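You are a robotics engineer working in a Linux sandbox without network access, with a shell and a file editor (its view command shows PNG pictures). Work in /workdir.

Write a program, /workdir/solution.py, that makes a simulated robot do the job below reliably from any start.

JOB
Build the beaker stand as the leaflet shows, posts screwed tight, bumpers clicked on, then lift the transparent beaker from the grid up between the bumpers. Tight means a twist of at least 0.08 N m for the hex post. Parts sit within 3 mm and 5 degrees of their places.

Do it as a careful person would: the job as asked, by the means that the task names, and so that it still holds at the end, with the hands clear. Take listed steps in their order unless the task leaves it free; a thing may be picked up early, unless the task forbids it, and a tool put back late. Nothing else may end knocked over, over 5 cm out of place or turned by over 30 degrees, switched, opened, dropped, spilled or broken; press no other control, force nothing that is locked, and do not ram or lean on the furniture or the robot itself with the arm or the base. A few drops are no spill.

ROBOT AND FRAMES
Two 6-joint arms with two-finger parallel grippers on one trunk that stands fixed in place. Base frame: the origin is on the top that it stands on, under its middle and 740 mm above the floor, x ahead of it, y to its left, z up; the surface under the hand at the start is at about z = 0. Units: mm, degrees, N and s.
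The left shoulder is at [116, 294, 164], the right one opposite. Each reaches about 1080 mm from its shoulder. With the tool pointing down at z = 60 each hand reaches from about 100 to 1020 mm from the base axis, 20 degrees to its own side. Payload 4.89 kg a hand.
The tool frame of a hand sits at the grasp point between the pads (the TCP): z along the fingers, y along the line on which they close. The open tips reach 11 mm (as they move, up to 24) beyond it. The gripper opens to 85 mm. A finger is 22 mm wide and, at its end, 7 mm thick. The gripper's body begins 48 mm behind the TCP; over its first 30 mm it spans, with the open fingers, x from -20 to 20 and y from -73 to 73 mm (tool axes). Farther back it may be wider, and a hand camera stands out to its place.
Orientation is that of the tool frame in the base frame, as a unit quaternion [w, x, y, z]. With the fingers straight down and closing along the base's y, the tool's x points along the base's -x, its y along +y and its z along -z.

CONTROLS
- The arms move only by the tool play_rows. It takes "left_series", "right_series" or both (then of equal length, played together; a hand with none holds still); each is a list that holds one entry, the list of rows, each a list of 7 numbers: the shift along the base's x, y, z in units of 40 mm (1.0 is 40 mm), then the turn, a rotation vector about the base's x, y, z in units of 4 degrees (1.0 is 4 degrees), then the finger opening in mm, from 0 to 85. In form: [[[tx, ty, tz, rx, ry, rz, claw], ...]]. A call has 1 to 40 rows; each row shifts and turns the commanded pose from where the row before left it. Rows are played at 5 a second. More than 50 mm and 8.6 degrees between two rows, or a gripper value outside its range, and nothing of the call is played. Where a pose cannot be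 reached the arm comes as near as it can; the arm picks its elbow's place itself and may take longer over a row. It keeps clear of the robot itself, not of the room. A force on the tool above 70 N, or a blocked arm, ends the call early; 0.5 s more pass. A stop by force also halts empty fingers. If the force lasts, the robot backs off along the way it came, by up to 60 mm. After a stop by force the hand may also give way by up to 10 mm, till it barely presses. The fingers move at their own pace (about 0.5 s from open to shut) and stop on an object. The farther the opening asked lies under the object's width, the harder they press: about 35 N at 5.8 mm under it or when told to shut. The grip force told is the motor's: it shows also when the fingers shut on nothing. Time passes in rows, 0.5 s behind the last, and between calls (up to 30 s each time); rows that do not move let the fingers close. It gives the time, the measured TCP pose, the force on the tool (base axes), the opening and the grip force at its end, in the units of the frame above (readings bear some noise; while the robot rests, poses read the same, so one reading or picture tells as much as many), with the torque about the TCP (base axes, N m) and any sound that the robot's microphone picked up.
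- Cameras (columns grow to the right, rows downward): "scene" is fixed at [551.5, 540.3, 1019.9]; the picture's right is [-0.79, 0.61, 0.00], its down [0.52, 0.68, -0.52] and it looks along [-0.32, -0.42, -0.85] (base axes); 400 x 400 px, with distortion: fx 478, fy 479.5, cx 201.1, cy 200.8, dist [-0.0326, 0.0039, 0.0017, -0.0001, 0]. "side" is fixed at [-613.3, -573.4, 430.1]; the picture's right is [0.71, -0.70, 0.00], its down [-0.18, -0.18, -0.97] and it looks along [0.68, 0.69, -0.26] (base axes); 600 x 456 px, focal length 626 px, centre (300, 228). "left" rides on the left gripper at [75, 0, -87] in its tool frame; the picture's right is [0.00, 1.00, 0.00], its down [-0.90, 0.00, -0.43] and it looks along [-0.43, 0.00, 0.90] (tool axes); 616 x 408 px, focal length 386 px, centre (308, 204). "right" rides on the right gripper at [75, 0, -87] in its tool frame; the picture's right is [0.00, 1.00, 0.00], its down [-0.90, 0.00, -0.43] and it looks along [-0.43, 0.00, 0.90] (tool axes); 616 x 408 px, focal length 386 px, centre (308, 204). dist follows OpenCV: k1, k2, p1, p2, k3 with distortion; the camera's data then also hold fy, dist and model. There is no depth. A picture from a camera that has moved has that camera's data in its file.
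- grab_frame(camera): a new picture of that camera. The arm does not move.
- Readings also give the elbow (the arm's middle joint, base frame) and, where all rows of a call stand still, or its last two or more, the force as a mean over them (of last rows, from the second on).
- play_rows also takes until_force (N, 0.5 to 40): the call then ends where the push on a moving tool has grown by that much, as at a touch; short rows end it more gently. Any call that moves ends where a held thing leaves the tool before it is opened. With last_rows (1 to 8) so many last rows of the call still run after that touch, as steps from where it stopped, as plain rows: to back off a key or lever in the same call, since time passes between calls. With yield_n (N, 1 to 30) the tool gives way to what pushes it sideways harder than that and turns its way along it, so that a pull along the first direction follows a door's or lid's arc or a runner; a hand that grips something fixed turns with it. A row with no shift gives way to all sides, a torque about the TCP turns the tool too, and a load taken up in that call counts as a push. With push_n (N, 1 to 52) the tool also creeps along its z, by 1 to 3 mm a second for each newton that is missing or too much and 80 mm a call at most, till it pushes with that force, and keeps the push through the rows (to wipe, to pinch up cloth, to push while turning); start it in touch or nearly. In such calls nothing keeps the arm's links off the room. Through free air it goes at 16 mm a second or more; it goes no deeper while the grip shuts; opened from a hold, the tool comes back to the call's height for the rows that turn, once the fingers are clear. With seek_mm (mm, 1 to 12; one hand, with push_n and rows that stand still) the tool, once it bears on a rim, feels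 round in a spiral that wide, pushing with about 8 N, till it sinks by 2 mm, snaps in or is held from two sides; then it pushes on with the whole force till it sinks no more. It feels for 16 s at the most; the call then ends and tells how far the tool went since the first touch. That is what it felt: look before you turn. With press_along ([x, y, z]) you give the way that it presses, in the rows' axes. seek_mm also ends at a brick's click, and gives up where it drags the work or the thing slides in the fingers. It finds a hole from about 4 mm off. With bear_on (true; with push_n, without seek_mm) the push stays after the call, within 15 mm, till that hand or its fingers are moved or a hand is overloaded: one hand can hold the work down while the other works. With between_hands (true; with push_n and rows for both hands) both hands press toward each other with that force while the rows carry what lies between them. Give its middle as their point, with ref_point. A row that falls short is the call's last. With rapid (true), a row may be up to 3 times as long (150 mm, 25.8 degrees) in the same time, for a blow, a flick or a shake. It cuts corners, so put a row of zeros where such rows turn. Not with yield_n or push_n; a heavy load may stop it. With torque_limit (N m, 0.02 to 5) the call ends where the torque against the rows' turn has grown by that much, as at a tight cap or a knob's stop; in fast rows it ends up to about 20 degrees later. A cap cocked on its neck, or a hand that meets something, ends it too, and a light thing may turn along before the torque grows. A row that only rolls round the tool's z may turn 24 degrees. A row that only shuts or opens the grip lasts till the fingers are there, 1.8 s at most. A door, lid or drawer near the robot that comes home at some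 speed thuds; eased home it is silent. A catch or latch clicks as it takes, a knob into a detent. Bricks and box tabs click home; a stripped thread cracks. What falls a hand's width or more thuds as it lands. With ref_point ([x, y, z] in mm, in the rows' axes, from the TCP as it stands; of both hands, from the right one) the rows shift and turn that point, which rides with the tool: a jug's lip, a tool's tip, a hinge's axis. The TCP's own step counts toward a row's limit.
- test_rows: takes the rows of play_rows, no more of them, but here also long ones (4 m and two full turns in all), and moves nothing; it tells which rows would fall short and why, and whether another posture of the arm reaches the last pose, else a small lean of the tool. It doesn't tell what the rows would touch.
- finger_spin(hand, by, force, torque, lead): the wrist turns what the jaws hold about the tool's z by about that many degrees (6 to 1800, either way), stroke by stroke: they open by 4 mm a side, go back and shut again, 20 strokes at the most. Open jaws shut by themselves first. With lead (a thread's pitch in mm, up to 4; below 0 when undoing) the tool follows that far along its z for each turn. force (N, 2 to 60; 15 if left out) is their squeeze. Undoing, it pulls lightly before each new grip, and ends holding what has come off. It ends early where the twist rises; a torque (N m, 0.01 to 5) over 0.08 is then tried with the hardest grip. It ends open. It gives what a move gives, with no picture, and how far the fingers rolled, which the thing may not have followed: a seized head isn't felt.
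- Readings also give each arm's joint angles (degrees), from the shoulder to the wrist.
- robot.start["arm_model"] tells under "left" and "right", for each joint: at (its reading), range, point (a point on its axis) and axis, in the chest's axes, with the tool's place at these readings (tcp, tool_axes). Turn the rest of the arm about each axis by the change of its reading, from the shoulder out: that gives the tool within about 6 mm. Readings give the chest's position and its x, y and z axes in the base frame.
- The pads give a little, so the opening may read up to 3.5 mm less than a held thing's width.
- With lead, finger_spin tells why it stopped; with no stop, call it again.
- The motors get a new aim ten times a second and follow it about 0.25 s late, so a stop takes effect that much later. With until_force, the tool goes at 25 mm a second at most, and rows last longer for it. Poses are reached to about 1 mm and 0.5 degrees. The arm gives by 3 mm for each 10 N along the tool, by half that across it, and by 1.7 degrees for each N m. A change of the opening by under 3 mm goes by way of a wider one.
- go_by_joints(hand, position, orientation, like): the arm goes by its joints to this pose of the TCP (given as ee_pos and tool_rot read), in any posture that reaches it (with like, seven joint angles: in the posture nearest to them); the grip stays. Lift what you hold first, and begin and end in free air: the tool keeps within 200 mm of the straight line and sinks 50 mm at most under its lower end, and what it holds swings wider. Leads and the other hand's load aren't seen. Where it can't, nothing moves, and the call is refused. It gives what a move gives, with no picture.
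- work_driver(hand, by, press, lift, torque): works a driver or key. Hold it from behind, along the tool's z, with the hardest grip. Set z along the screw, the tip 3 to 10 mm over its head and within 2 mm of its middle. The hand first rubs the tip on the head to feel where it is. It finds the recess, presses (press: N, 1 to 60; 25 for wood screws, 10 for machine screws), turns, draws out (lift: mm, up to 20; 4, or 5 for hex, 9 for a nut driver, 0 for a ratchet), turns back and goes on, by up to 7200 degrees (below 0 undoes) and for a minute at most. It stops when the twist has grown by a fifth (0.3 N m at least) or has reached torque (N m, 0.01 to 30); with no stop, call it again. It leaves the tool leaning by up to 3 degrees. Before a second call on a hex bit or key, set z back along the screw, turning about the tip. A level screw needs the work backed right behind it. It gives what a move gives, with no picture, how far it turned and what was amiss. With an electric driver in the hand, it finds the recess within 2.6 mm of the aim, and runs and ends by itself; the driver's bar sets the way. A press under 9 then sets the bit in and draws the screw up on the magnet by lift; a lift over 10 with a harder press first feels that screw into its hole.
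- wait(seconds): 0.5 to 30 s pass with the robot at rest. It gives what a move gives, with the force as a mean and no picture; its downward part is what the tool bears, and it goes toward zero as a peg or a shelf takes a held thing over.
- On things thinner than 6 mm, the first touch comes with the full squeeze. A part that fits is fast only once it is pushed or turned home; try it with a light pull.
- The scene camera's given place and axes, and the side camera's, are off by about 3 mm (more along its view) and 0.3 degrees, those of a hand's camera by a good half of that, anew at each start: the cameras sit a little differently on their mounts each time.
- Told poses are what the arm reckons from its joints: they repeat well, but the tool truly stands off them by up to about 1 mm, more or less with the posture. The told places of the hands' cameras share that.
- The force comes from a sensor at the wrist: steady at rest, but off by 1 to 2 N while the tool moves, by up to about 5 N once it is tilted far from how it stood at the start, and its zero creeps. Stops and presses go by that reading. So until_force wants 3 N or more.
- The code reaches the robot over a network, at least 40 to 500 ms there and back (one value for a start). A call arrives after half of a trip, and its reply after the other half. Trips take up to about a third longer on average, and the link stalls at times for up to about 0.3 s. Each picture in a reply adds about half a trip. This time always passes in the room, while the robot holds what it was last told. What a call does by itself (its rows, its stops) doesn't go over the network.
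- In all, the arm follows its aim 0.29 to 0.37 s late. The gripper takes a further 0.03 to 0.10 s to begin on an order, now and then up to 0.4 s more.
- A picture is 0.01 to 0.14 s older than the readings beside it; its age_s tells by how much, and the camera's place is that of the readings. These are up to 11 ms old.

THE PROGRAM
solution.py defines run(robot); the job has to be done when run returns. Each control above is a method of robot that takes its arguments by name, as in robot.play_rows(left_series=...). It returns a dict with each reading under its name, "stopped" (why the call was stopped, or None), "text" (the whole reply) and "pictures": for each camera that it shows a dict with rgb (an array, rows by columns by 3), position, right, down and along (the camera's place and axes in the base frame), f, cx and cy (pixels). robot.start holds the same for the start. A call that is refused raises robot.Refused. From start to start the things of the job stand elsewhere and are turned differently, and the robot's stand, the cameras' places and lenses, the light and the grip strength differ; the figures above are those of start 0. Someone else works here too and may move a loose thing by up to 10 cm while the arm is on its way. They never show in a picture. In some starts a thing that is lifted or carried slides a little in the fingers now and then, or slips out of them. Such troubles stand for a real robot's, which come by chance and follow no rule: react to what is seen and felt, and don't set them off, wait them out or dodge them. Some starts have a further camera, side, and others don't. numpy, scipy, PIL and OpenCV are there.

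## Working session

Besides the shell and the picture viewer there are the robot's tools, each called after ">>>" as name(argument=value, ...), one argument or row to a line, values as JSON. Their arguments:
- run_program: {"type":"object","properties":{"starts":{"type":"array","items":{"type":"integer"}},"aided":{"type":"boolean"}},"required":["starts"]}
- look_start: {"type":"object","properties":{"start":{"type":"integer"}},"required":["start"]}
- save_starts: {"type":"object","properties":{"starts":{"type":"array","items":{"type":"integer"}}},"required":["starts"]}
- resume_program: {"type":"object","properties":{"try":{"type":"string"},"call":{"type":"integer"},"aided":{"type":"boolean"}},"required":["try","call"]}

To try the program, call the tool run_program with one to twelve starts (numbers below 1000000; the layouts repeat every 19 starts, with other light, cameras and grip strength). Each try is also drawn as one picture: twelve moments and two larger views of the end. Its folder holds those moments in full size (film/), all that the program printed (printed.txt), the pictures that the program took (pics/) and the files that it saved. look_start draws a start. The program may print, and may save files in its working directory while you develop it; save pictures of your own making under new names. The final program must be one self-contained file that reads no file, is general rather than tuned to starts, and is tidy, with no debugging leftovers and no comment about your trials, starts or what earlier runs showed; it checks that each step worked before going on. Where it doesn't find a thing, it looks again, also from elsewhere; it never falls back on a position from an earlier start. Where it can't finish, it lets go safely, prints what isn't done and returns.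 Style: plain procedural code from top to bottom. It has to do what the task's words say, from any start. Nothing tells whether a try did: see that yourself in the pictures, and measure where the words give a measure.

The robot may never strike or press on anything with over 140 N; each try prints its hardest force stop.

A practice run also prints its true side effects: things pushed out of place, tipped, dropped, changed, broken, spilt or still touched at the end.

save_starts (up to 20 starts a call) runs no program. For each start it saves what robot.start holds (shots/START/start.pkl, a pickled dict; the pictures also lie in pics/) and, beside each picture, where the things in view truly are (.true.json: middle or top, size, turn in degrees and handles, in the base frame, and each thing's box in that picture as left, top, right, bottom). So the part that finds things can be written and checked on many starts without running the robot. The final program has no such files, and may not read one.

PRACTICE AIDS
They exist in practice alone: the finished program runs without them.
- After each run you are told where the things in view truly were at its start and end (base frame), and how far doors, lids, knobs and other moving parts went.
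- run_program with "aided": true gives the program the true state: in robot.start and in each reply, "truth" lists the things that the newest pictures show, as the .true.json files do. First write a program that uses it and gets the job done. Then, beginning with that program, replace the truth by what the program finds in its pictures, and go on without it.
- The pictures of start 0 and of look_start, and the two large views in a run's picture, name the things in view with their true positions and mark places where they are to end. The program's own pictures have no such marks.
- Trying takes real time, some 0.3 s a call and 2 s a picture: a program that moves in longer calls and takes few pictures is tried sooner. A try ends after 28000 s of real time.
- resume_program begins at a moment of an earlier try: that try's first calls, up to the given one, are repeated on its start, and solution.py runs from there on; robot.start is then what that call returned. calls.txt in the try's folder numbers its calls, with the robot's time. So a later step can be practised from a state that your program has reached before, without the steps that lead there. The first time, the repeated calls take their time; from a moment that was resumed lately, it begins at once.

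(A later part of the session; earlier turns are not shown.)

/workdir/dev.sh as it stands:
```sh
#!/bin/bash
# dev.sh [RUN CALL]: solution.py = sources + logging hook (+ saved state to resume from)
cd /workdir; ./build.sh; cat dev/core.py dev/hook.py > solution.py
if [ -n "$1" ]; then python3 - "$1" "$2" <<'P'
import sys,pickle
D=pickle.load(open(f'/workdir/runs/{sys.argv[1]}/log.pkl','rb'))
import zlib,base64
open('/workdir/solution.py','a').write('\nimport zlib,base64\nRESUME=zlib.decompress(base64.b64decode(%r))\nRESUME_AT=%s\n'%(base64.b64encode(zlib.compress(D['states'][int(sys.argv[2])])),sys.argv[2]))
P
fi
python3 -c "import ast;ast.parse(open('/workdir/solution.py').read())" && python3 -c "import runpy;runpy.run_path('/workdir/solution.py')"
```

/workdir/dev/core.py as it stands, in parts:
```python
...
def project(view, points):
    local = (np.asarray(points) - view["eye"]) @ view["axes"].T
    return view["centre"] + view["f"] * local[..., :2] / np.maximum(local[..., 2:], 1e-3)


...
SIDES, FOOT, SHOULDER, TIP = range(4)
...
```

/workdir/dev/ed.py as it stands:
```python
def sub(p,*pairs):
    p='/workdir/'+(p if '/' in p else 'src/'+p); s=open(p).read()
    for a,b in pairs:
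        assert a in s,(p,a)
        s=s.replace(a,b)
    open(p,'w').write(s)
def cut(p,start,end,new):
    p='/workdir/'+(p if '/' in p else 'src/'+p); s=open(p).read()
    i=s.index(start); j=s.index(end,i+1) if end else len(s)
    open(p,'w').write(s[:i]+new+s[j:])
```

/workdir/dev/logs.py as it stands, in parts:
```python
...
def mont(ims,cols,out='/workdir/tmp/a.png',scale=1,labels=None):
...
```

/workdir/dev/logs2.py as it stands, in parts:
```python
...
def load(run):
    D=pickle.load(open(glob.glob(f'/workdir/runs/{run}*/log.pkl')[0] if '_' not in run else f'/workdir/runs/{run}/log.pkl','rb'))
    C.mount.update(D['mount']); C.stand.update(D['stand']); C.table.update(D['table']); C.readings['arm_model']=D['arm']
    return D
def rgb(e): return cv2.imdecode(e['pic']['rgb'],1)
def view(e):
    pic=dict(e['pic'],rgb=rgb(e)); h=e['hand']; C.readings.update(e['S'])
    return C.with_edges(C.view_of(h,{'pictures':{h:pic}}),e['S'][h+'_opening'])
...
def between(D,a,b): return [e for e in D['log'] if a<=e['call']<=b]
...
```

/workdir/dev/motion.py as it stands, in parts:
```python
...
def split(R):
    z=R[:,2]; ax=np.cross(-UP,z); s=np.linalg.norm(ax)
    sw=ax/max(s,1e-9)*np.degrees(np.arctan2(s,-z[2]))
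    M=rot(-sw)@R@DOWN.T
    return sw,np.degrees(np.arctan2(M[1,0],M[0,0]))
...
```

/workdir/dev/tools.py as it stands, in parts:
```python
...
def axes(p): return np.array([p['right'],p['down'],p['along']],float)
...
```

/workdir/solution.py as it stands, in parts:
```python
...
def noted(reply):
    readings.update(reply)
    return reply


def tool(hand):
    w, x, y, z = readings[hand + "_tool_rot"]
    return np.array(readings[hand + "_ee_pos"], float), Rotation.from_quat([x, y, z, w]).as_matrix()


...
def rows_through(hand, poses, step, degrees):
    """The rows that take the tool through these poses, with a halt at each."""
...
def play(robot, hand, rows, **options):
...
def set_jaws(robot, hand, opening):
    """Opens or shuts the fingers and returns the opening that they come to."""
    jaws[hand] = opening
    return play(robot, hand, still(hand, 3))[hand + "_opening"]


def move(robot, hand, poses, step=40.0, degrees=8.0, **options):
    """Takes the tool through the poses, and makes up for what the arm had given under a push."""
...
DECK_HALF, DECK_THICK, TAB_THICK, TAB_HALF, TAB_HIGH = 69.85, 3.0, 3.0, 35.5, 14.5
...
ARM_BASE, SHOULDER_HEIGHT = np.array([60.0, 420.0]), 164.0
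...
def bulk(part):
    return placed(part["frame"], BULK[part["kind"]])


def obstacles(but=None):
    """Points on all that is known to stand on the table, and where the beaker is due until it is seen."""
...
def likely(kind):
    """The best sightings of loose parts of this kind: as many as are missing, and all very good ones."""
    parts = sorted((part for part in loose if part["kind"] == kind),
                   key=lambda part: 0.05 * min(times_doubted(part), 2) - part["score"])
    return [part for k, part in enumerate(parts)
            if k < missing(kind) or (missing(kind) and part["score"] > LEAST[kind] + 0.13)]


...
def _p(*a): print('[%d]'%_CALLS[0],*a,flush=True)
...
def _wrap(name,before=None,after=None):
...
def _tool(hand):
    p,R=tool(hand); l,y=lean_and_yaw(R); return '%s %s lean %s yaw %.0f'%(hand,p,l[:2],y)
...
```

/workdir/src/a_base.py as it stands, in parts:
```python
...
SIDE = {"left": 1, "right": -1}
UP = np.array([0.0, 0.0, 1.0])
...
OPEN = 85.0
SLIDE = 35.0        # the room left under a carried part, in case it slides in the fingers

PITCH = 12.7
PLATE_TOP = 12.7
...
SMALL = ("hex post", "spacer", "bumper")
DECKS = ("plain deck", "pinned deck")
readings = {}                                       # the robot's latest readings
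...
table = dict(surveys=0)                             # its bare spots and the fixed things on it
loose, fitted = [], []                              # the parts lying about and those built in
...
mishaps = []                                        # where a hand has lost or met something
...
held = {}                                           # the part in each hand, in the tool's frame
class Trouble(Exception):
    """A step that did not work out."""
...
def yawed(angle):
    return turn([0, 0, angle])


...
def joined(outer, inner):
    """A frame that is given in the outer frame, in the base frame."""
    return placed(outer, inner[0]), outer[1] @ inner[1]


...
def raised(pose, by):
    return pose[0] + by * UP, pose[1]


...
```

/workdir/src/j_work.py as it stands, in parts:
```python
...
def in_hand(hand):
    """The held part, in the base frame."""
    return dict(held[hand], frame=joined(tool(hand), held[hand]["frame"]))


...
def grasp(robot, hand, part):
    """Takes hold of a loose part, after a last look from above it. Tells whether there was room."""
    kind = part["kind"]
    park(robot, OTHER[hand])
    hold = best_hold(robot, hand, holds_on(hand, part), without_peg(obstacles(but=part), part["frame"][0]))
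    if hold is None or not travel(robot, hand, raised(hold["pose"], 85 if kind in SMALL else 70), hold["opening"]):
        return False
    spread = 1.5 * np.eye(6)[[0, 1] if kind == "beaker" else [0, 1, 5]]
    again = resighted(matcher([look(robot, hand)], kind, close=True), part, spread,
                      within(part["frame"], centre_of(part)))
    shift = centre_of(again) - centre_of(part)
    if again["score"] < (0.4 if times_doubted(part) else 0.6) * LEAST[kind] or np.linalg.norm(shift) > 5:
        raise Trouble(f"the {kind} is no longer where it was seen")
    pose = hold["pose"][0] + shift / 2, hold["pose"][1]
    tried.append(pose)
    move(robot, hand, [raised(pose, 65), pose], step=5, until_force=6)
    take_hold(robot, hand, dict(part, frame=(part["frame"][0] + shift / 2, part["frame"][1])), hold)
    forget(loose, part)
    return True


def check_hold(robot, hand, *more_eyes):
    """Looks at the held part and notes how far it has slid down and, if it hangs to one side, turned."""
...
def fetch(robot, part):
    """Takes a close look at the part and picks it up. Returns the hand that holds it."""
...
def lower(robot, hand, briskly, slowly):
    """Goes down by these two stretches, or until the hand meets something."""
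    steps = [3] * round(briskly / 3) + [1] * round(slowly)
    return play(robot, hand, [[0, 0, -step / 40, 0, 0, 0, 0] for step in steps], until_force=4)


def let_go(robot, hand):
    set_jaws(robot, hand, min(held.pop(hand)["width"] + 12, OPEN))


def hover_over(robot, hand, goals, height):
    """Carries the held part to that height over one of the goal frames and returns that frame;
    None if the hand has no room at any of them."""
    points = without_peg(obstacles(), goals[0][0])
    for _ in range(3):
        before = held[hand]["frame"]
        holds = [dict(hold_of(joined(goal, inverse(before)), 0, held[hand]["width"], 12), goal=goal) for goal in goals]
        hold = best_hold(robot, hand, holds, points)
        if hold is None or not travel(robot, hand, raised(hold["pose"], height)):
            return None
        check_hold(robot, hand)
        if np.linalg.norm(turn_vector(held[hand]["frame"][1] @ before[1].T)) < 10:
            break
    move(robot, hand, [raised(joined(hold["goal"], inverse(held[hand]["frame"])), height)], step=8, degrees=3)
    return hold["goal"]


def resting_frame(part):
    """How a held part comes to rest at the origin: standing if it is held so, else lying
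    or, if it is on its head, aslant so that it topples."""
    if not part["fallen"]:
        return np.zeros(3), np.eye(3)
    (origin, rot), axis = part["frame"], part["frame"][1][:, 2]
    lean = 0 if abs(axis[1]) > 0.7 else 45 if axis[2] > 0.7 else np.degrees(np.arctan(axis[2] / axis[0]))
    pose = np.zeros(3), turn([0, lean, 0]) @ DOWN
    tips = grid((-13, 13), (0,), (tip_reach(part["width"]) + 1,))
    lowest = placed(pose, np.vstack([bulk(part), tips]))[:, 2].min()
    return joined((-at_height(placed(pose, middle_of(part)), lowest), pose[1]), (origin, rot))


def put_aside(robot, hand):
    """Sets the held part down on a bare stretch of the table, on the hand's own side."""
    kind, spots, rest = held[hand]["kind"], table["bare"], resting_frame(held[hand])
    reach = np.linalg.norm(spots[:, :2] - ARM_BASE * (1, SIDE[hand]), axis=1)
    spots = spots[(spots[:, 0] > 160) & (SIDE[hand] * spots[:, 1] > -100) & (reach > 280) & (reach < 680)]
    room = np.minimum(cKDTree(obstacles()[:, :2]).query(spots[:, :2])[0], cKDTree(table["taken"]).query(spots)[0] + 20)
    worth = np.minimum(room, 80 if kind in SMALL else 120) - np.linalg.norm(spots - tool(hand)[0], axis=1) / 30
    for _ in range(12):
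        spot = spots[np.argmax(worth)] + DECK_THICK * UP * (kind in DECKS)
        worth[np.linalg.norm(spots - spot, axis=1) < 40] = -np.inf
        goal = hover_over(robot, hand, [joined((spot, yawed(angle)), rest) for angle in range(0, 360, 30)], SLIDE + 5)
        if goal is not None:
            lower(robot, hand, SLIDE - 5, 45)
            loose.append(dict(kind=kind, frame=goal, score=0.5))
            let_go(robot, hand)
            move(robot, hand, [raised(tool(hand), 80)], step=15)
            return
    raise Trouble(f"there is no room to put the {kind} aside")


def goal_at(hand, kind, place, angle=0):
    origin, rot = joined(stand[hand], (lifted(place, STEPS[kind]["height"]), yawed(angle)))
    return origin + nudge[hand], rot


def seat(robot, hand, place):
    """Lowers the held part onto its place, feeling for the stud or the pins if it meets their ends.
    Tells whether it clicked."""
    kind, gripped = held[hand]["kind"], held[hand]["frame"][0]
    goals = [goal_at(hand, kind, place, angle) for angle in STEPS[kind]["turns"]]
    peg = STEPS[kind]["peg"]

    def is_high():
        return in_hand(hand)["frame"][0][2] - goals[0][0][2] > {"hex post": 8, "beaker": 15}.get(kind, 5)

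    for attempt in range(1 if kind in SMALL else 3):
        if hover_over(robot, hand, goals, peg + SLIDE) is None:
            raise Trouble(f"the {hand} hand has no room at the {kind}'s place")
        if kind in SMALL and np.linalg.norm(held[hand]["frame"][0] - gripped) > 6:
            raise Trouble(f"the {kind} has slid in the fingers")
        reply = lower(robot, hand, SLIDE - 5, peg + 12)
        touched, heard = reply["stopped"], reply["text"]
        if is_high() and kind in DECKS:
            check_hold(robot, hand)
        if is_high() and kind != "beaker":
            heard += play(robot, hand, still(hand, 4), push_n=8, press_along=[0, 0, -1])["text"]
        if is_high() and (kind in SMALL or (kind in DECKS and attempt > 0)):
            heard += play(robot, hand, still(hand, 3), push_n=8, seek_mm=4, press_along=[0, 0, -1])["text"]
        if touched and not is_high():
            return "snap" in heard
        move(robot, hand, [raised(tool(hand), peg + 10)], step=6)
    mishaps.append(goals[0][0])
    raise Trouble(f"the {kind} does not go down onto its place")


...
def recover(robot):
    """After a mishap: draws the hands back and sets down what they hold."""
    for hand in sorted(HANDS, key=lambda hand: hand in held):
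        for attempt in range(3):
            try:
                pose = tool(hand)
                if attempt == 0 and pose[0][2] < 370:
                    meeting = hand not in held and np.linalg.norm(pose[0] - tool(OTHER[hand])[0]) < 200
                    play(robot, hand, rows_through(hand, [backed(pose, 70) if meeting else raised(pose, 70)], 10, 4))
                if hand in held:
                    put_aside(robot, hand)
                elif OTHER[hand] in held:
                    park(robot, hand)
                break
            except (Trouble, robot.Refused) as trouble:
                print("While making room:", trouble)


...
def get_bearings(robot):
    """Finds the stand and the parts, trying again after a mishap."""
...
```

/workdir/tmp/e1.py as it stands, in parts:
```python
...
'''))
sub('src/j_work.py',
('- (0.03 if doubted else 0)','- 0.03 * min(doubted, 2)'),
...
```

```bash
cd /workdir && sed -n 828,866p runs/030_start49/calls.txt | cut -c1-260; ls runs/030_start49/film; awk '/FETCH.*beaker/{f=1} f' runs/030_start49/printed.txt | grep -v "test:" | cut -c1-220 | sed -n 16,50p
```

```text
828 1740.4 s grab_frame
829 1741.4 s test_rows
830 1741.6 s test_rows
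831 1747.8 s play_rows
832 1748.0 s grab_frame
833 1752.1 s play_rows
834 1753.7 s play_rows
835 1755.7 s play_rows
836 1755.9 s test_rows
837 1756.1 s test_rows
838 1761.9 s play_rows
839 1763.2 s play_rows
840 1765.6 s play_rows
841 1765.8 s test_rows
842 1766.1 s test_rows
843 1773.1 s play_rows
844 1781.9 s play_rows
845 1783.4 s play_rows
846 1783.6 s test_rows
847 1783.8 s test_rows
848 1785.4 s play_rows
849 1786.5 s play_rows
850 1786.8 s test_rows
851 1786.9 s test_rows
852 1788.5 s play_rows
853 1789.7 s play_rows
854 1789.9 s test_rows
855 1790.1 s test_rows
856 1790.2 s test_rows
857 1790.4 s test_rows
858 1799.2 s play_rows
859 1800.2 s play_rows
860 1801.4 s play_rows
861 1802.6 s play_rows
862 1802.7 s grab_frame
863 1803.0 s test_rows
864 1809.8 s play_rows
865 1811.0 s play_rows
866 1811.2 s grab_frame
00_0s.png
01_52s.png
02_87s.png
03_174s.png
04_269s.png
05_531s.png
06_804s.png
07_1227s.png
08_1441s.png
09_1782s.png
10_2084s.png
11_2482s.png
[853]    ['hover_over'] r [291.0, -462.7, 133.8] F [0.7, -0.7, 1.2] o 16.8 ['stopped in row 3 (right hand): the force on the tool changed by as muc']
While making room: the right hand stopped short: stopped in row 3 (right hand): the force on the tool changed by as much as was asked; the commanded pose now lies on the row's line, as far along as the tool got
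[908] stock cpu191 
[908] SURVEY ()
[970] stock cpu192 
[970] stock cpu196 
[988] stock cpu197 
[988] SURVEY ()
[1059] stock cpu198 
[1059] stock cpu203 
[1077] stock cpu203 
[1077] SURVEY ()
[1145] stock cpu204 
[1145] stock cpu209 
[1162] stock cpu210 
[1162] SURVEY ()
[1224] stock cpu211 
[1224] stock cpu216 
[1224] SURVEY ()
[1295] stock cpu217 
[1295] stock cpu221 
[1295] SURVEY ()
[1363] stock cpu223 
[1363] stock cpu227 
[1363] SURVEY ()
cpu 228 pictures 260 calls 1401 rss 1110
                                                                                                                                                                                                                            
Traceback (most recent call last):
  File "solution.py", line 1891, in run
    _run(R)
    ~~~~^^^
```

View /workdir/runs/030_start49/film.png

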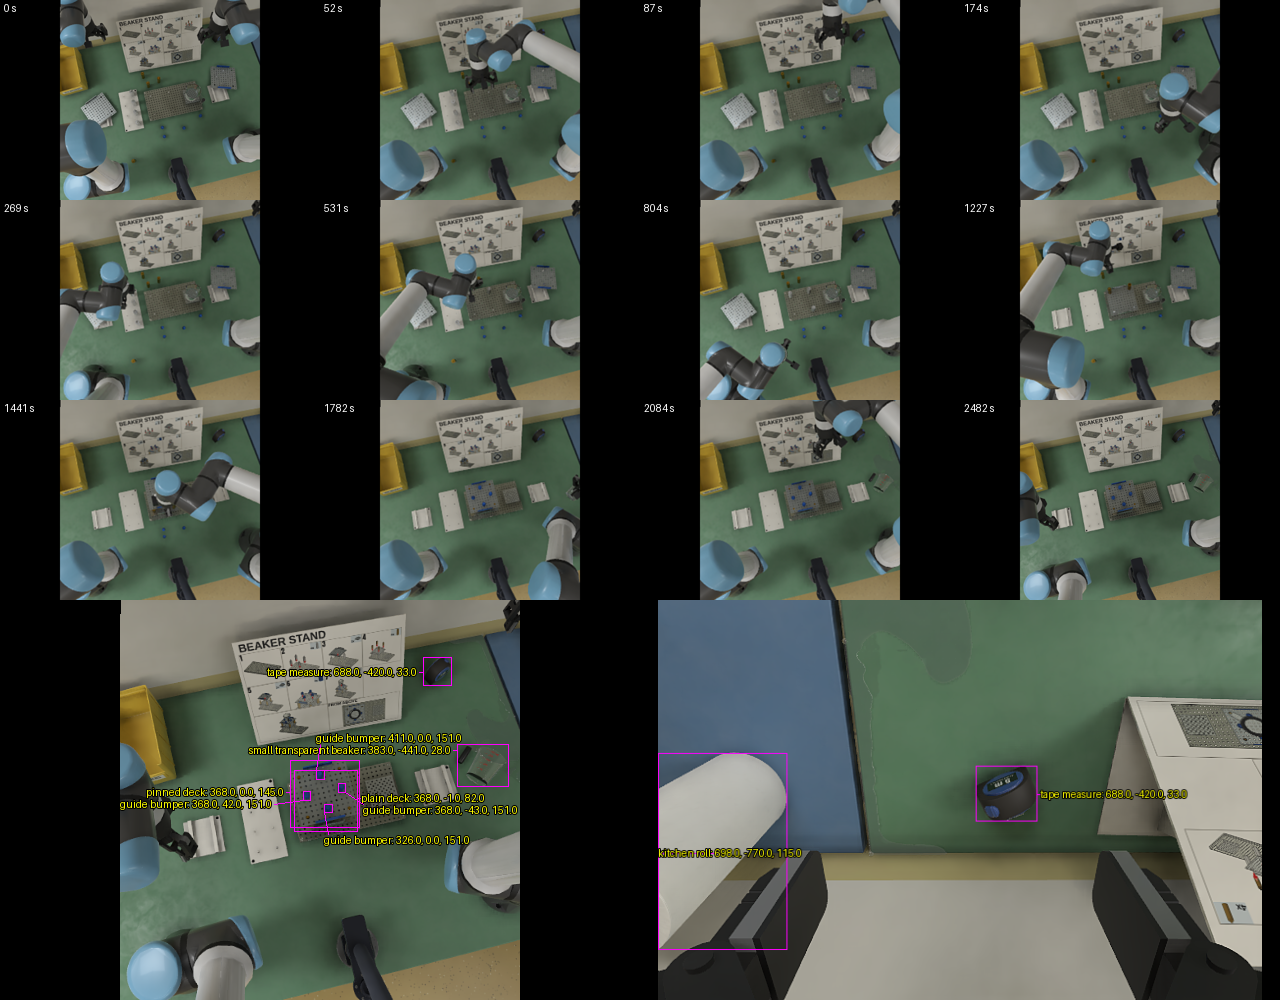

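```bash
cd /workdir && cat dev/logs.py dev/logs2.py; python3 - <<'E'
import pickle,numpy as np
D=pickle.load(open('runs/030_start49/log.pkl','rb'))
for e in D['log']:
    if 825<e['call']<910:
        print(e['call'],e['hand'],e['stack'],np.round(e['S']['right_ee_pos']),e['S']['right_opening'],e['S']['right_force'],e['S']['right_ft_torque'],[(t['centre'],t['tilt'],t['yaw']) for t in (e['truth'] or []) if 'beaker' in t['name']])
E
python3 - <<'E'
from PIL import Image
im=Image.open('/workdir/runs/030_start49/film/09_1782s.png'); print(im.size)
im.resize((im.width*2,im.height*2),Image.LANCZOS).save('/workdir/tmp/b.png')
E
```

```text
import pickle,sys,numpy as np
from PIL import Image, ImageDraw
def load(run): return pickle.load(open(f'/workdir/runs/{run}/log.pkl','rb'))
def mont(ims,cols,out='/workdir/tmp/a.png',scale=1,labels=None):
    ims=[Image.fromarray(np.clip(i,0,255).astype(np.uint8)) for i in ims]
    ims=[i.resize((int(i.width*scale),int(i.height*scale)),Image.LANCZOS) for i in ims]
    w=max(i.width for i in ims);h=max(i.height for i in ims)
    W=Image.new('RGB',(w*cols,h*((len(ims)+cols-1)//cols)))
    for k,i in enumerate(ims):
        if labels: ImageDraw.Draw(i).text((3,3),str(labels[k]),fill=(255,255,0))
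        W.paste(i,((k%cols)*w,(k//cols)*h))
    W.save(out)
import sys; sys.path.insert(0,'/workdir/dev')
import pickle,numpy as np,cv2,glob
import core as C
from logs import mont
np.set_printoptions(precision=1,suppress=True)
def load(run):
    D=pickle.load(open(glob.glob(f'/workdir/runs/{run}*/log.pkl')[0] if '_' not in run else f'/workdir/runs/{run}/log.pkl','rb'))
    C.mount.update(D['mount']); C.stand.update(D['stand']); C.table.update(D['table']); C.readings['arm_model']=D['arm']
    return D
def rgb(e): return cv2.imdecode(e['pic']['rgb'],1)
def view(e):
    pic=dict(e['pic'],rgb=rgb(e)); h=e['hand']; C.readings.update(e['S'])
    return C.with_edges(C.view_of(h,{'pictures':{h:pic}}),e['S'][h+'_opening'])
def state(e):
    C.readings.update(e['S']); C.loose[:]=e['loose']; C.fitted[:]=e['fitted']; C.held.clear(); C.held.update(e['held'])
def between(D,a,b): return [e for e in D['log'] if a<=e['call']<=b]
if __name__=='__main__':
    D=load(sys.argv[1]); E=between(D,int(sys.argv[2]),int(sys.argv[3]))
    n=len(E); mont([rgb(e) for e in E],min(n,3 if n<10 else 4),scale=0.75 if n<10 else 0.55,labels=['%d %s'%(e['call'],e['stack'][-1:]) for e in E])
    for e in E:
        if len(sys.argv)>4: print(e['call'],[(t['centre'],t['yaw'],t['tilt']) for t in e['truth'] or [] if sys.argv[4] in t['name']])
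828 right ['fetch', 'views_around'] [ 380. -118.  258.] 85.2 [-0.4, -0.4, 0.3] [0.07, -0.06, -0.01] [([353.0, -173.0, 72.0], 0, 35.0)]
832 right ['fetch', 'grasp'] [ 313. -200.  156.] 36.4 [-0.4, 0.2, 0.2] [-0.02, -0.05, 0.01] [([353.0, -173.0, 72.0], 0, 35.0)]
862 right ['look_again', 'views_around'] [ 344. -477.  204.] 85.2 [-0.5, -0.4, 0.0] [0.06, -0.07, -0.01] [([383.0, -441.0, 28.0], 84, -140.0)]
866 right ['look_again', 'views_around'] [ 291. -409.  204.] 85.2 [0.1, -0.6, -0.3] [0.1, 0.01, -0.02] [([383.0, -441.0, 28.0], 84, -140.0)]
(640, 400)
```

View /workdir/tmp/b.png

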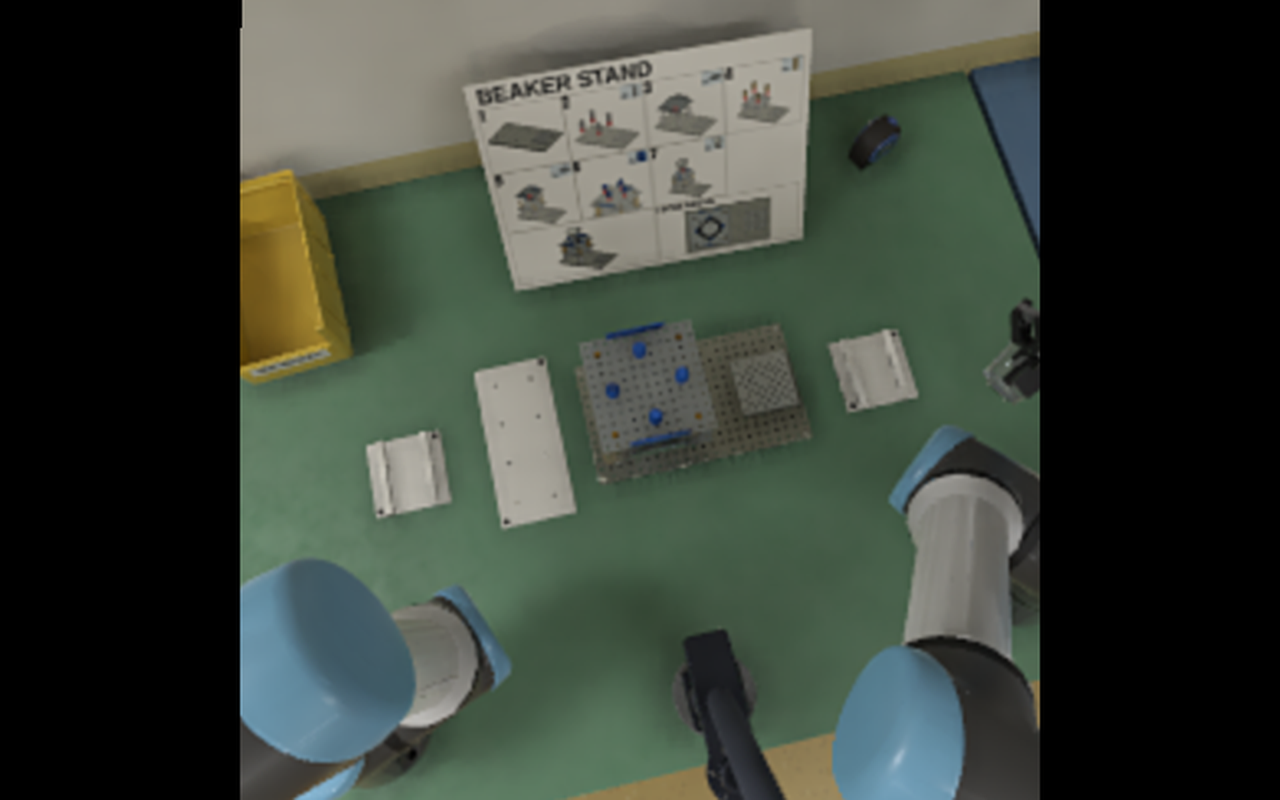

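```bash
cd /workdir && python3 - <<'E'
import pickle,numpy as np,re,glob
D=pickle.load(open('runs/030_start49/log.pkl','rb'))
for e in D['log']:
    if e['call']==832: print([t for t in e['truth'] if 'beaker' in t['name']])
for f in sorted(glob.glob('runs/02[3-9]*/printed.txt')+glob.glob('runs/030*/printed.txt')):
    ev=[];inj=0;n=0;bk=''
    for l in open(f):
        if 'INJECTED' in l: inj=1
        if '  hold ' in l: inj=0;n+=1
        m=re.search(r'inhand (\w+).* slid \[([^\]]*)\] truth-c \[([^\]]*)\].*tilt (\d+)',l)
        if m and not inj:
            s=np.array(m[2].split(),float)
            if np.linalg.norm(s)>4.5: ev.append('%d:%s%.0f'%(n,m[1][:2],np.linalg.norm(s)))
        if 'slipped out' in l and not inj: ev.append('%d:OUT-%s'%(n,l.split()[3][:2]))
        if 'finger tips' in l and not inj: ev.append('%d:TIP'%n)
    if ev: print(f[5:16],n,ev)
E
cd dev; python3 logs2.py 030_start49 818 866
```

```text
[{'name': 'small transparent beaker', 'centre': [353.0, -173.0, 72.0], 'size': [115.0, 76.0, 82.0], 'yaw': 35.0, 'tilt': 0, 'foot_top_z': [31.0, 113.0], 'handles': [[314.0, -200.0, 87.0]]}]
023_start0/ 15 ['10:pi5']
023_start1/ 20 ['2:OUT-he', '4:he23']
023_start4/ 15 ['4:OUT-he', '11:OUT-pi']
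023_start7/ 15 ['10:pi11']
023_start8/ 15 ['4:he5', '4:he6']
023_start9/ 16 ['6:OUT-sp']
025_start12 19 ['6:pl15', '10:OUT-sp']
025_start17 15 ['11:bu8', '11:bu8']
026_start20 18 ['6:he15', '11:OUT-sp', '14:pi6']
026_start34 16 ['1:he18']
026_start37 16 ['3:he27']
027_start27 20 ['7:sp15']
027_start28 18 ['17:bu11']
029_start33 18 ['2:he5', '6:pl14']
029_start36 22 ['1:he31']
029_start47 24 ['13:OUT-sp', '15:OUT-sp']
029_start59 22 ['2:he19', '2:he8', '11:OUT-sp', '17:pi10']
030_start49 20 ['5:OUT-he', '13:sp13']
030_start55 20 ['17:OUT-bu']
```

View /workdir/tmp/a.png

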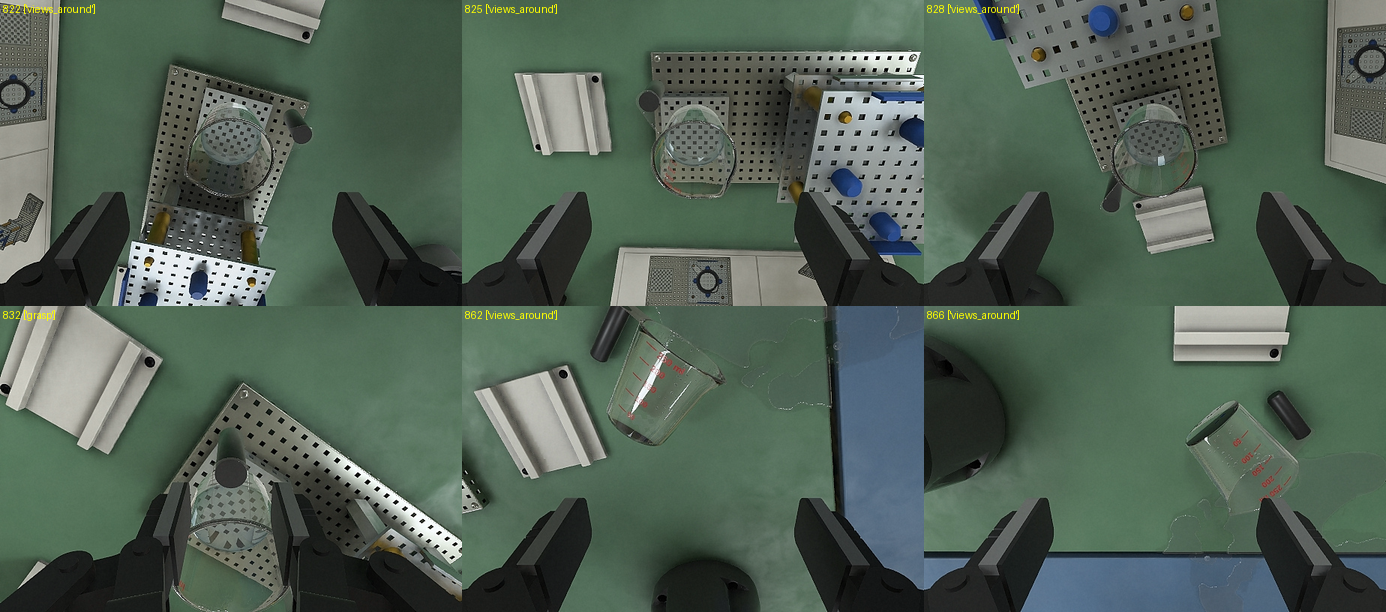

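```bash
cd /workdir/dev; python3 - <<'E'
from logs2 import *
D=load('030_start51')
E=between(D,394,465)
tgt=np.array([346,-87,22.])
ims=[];lab=[]
for e in E:
    v=view(e); p=C.project(v,tgt)
    if 20<p[0]<596 and 20<p[1]<388:
        im=np.pad(rgb(e),((80,80),(80,80),(0,0))); x,y=np.round(p).astype(int)+80
        ims.append(im[y-70:y+70,x-70:x+70]); lab.append('%d %s'%(e['call'],np.round(v['eye'])))
mont(ims,4,scale=2.4,labels=lab)
print([ (t['centre'],t['yaw'],t['tilt']) for e in E[:4] for t in e['truth'] if 'spacer' in t['name'] or 'beaker' in t['name']])
E
```

```text
[([346.0, -87.0, 22.0], -14.0, 90), ([73.0, 46.0, 35.0], -153.0, 0), ([574.0, 181.0, 35.0], -120.0, 0), ([479.0, 250.0, 35.0], -177.0, 0), ([360.0, -185.0, 72.0], 32.0, 0), ([346.0, -87.0, 22.0], -14.0, 90), ([73.0, 46.0, 35.0], -153.0, 0), ([574.0, 181.0, 35.0], -120.0, 0), ([479.0, 250.0, 35.0], -177.0, 0), ([360.0, -185.0, 72.0], 32.0, 0), ([346.0, -87.0, 22.0], -14.0, 90), ([73.0, 46.0, 35.0], -153.0, 0), ([574.0, 181.0, 35.0], -120.0, 0), ([479.0, 250.0, 35.0], -177.0, 0), ([360.0, -185.0, 72.0], 32.0, 0), ([346.0, -87.0, 22.0], -14.0, 90), ([73.0, 46.0, 35.0], -153.0, 0), ([574.0, 181.0, 35.0], -120.0, 0), ([479.0, 250.0, 35.0], -177.0, 0), ([360.0, -185.0, 72.0], 32.0, 0)]
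```

View /workdir/tmp/a.png

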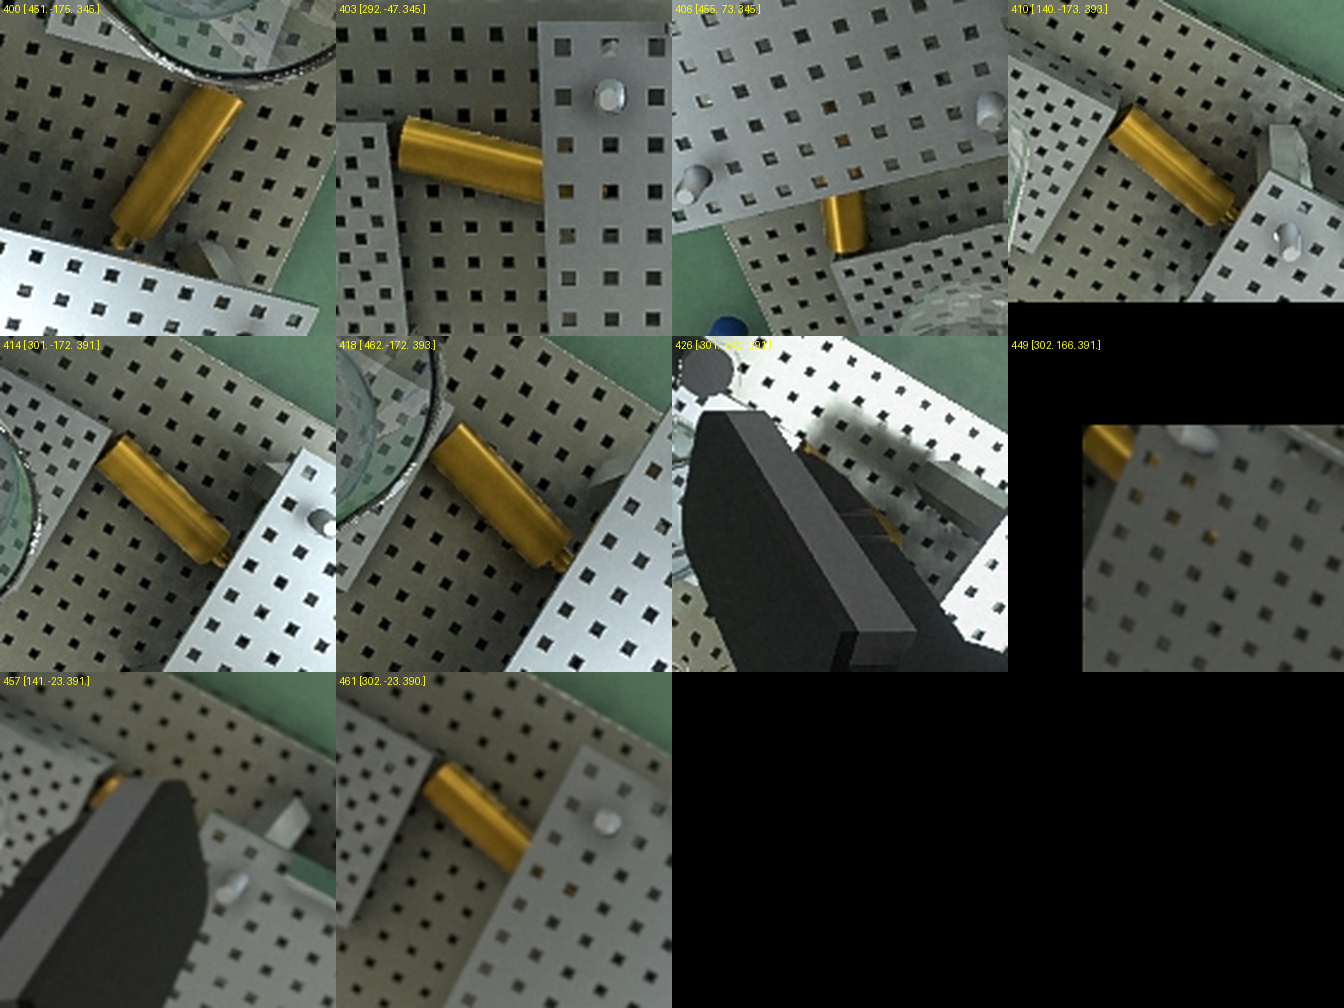

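```bash
cd /workdir && cp -r src tmp/src_030 && python3 - <<'E'
import sys; sys.path.insert(0,'dev')
from ed import *
sub('src/a_base.py',
('''SLIDE = 35.0        # the room left under a carried part, in case it slides in the fingers
''','''SLIDE = 35.0        # the room left under a carried part, in case it slides in the fingers
SWING = 90.0        # the same for the beaker, which may swing down about its handle
'''))
cut('src/j_work.py','def put_aside(robot, hand):','def goal_at(','''def roll_upright(robot, hand):
    """Draws the handle back and down if the beaker has come down askew, so that it rolls onto its foot."""
    (position, rot), (foot, axes) = tool(hand), in_hand(hand)["frame"]
    sag = foot[2] - SLIDE
    if 0 < sag < SWING:
        arc = [(position - sag * (2.2 * share * axes[:, 0] + share ** 2 * UP), rot) for share in (0.3, 0.6, 0.8, 1)]
        play(robot, hand, rows_through(hand, arc, 4, 4), until_force=12)


def set_down(robot, hand):
    """Lowers the held part until it meets what is under it, and leaves it there."""
    lower(robot, hand, max(0, bulk(in_hand(hand))[:, 2].min() - 10), 45)
    if held[hand]["kind"] == "beaker":
        roll_upright(robot, hand)
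    loose.append(dict(kind=held[hand]["kind"], frame=in_hand(hand)["frame"], score=0.5))
    let_go(robot, hand)
    move(robot, hand, [raised(tool(hand), 80)], step=15)


def put_aside(robot, hand):
    """Sets the held part down on a bare stretch of the table, on the hand's own side."""
    kind, spots, rest = held[hand]["kind"], table["bare"], resting_frame(held[hand])
    reach = np.linalg.norm(spots[:, :2] - ARM_BASE * (1, SIDE[hand]), axis=1)
    spots = spots[(spots[:, 0] > 160) & (SIDE[hand] * spots[:, 1] > -100) & (reach > 280) & (reach < 680)]
    room = np.minimum(cKDTree(obstacles()[:, :2]).query(spots[:, :2])[0], cKDTree(table["taken"]).query(spots)[0] + 20)
    worth = np.minimum(room, 80 if kind in SMALL else 120) - np.linalg.norm(spots - tool(hand)[0], axis=1) / 30
    for _ in range(12):
        spot = spots[np.argmax(worth)] + DECK_THICK * UP * (kind in DECKS)
        worth[np.linalg.norm(spots - spot, axis=1) < 40] = -np.inf
        goals = [joined((spot, yawed(angle)), rest) for angle in range(0, 360, 30)]
        if hover_over(robot, hand, goals, room_under(kind) + 5):
            return set_down(robot, hand)
    raise Trouble(f"there is no room to put the {kind} aside")


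''')
sub('src/j_work.py',
('''    """Carries the held part to that height over one of the goal frames and returns that frame;
    None if the hand has no room at any of them."""''','''    """Carries the held part to that height over one of the goal frames. Tells whether the hand had room."""'''),
('''            return None
        check_hold(robot, hand)
''','''            return False
        check_hold(robot, hand)
'''),
('''    return hold["goal"]
''','''    return True
'''),
('''def let_go(robot, hand):''','''def room_under(kind):
    return SWING if kind == "beaker" else SLIDE


def let_go(robot, hand):'''),
('''    if not part["fallen"]:
        return np.zeros(3), np.eye(3)
''','''    if not part["fallen"]:
        return np.array([50.0 * (part["kind"] == "beaker"), 0, 0]), np.eye(3)
'''),
('''    for attempt in range(1 if kind in SMALL else 3):
        if hover_over(robot, hand, goals, peg + SLIDE) is None:''','''    for attempt in range(3 if kind in DECKS else 1):
        if not hover_over(robot, hand, goals, peg + room_under(kind)):'''),
('lower(robot, hand, SLIDE - 5, peg + 12)','lower(robot, hand, room_under(kind) - 5, peg + 12)'),
('''        for attempt in range(3):
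            try:
                pose = tool(hand)''','''        for attempt in range(4):
            try:
                pose = tool(hand)'''),
('''                if hand in held:
                    put_aside(robot, hand)
                elif''','''                if hand in held and attempt < 3:
                    check_hold(robot, hand)
                    put_aside(robot, hand)
                elif hand in held:
                    set_down(robot, hand)
                elif'''))
E
./dev.sh && awk 'length>120' src/*.py
cat > dev/x_beaker.py <<'E'

def _bt(robot,tag):
    r=robot.grab_frame(camera='right'); T=[t for t in (r.get('truth') or []) if 'beaker' in t['name']]
    _p('BEAKER',tag,_tool('right'),'o',readings['right_opening'],'tq',readings['right_ft_torque'],'F',readings['right_force'],[(t['centre'],t['tilt'],t['yaw'],t['foot_top_z']) for t in T])
    return T
def _run(robot):
    noted(robot.start)
    get_bearings(robot)
    hand='right'
    for k in range(9):
        try:
            part=likely('beaker')[0]
            hand=fetch(robot,part)
            p=tool(hand)
            _bt(robot,'lifted %d'%k)
            move(robot,hand,[raised(p,170)],15,4)
            if k>=6:
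                w=readings[hand+'_opening']
                for extra in (1.0,2.0,2.6,3.2,3.8,4.4):
                    noted(robot.play_rows(**{hand+'_series':[[[0.0]*6+[w+extra-5]]*2]}))
                    _p('loosen',extra,readings[hand+'_opening'],readings[hand+'_grip_force'],readings[hand+'_ft_torque'])
                    T=_bt(robot,'loose')
                    if T and (T[0]['tilt']>8 or T[0]['foot_top_z'][0]<in_hand(hand)['frame'][0][2]-15): break
                set_jaws(robot,hand,0)
            else:
                q=tool(hand); move(robot,hand,[(q[0]+[40,40,0],q[1]),q,(q[0]+[40,40,0],q[1]),q],15,4)
            _bt(robot,'carried %d'%k)
            put_aside(robot,hand)
            T=_bt(robot,'set %d'%k)
            if T and T[0]['tilt']>20: return
        except (Trouble,robot.Refused) as t:
            print('Trouble',t); recover(robot); _bt(robot,'recovered'); mishaps.clear()
            if not likely('beaker'): return
_wrap('roll_upright',lambda robot,hand:_bt(robot,'touch'),lambda r,robot,hand:_bt(robot,'rolled'))
E
cat dev/x_beaker.py >> solution.py; python3 -c "import runpy;runpy.run_path('/workdir/solution.py')"
```

```text
(no output)
```

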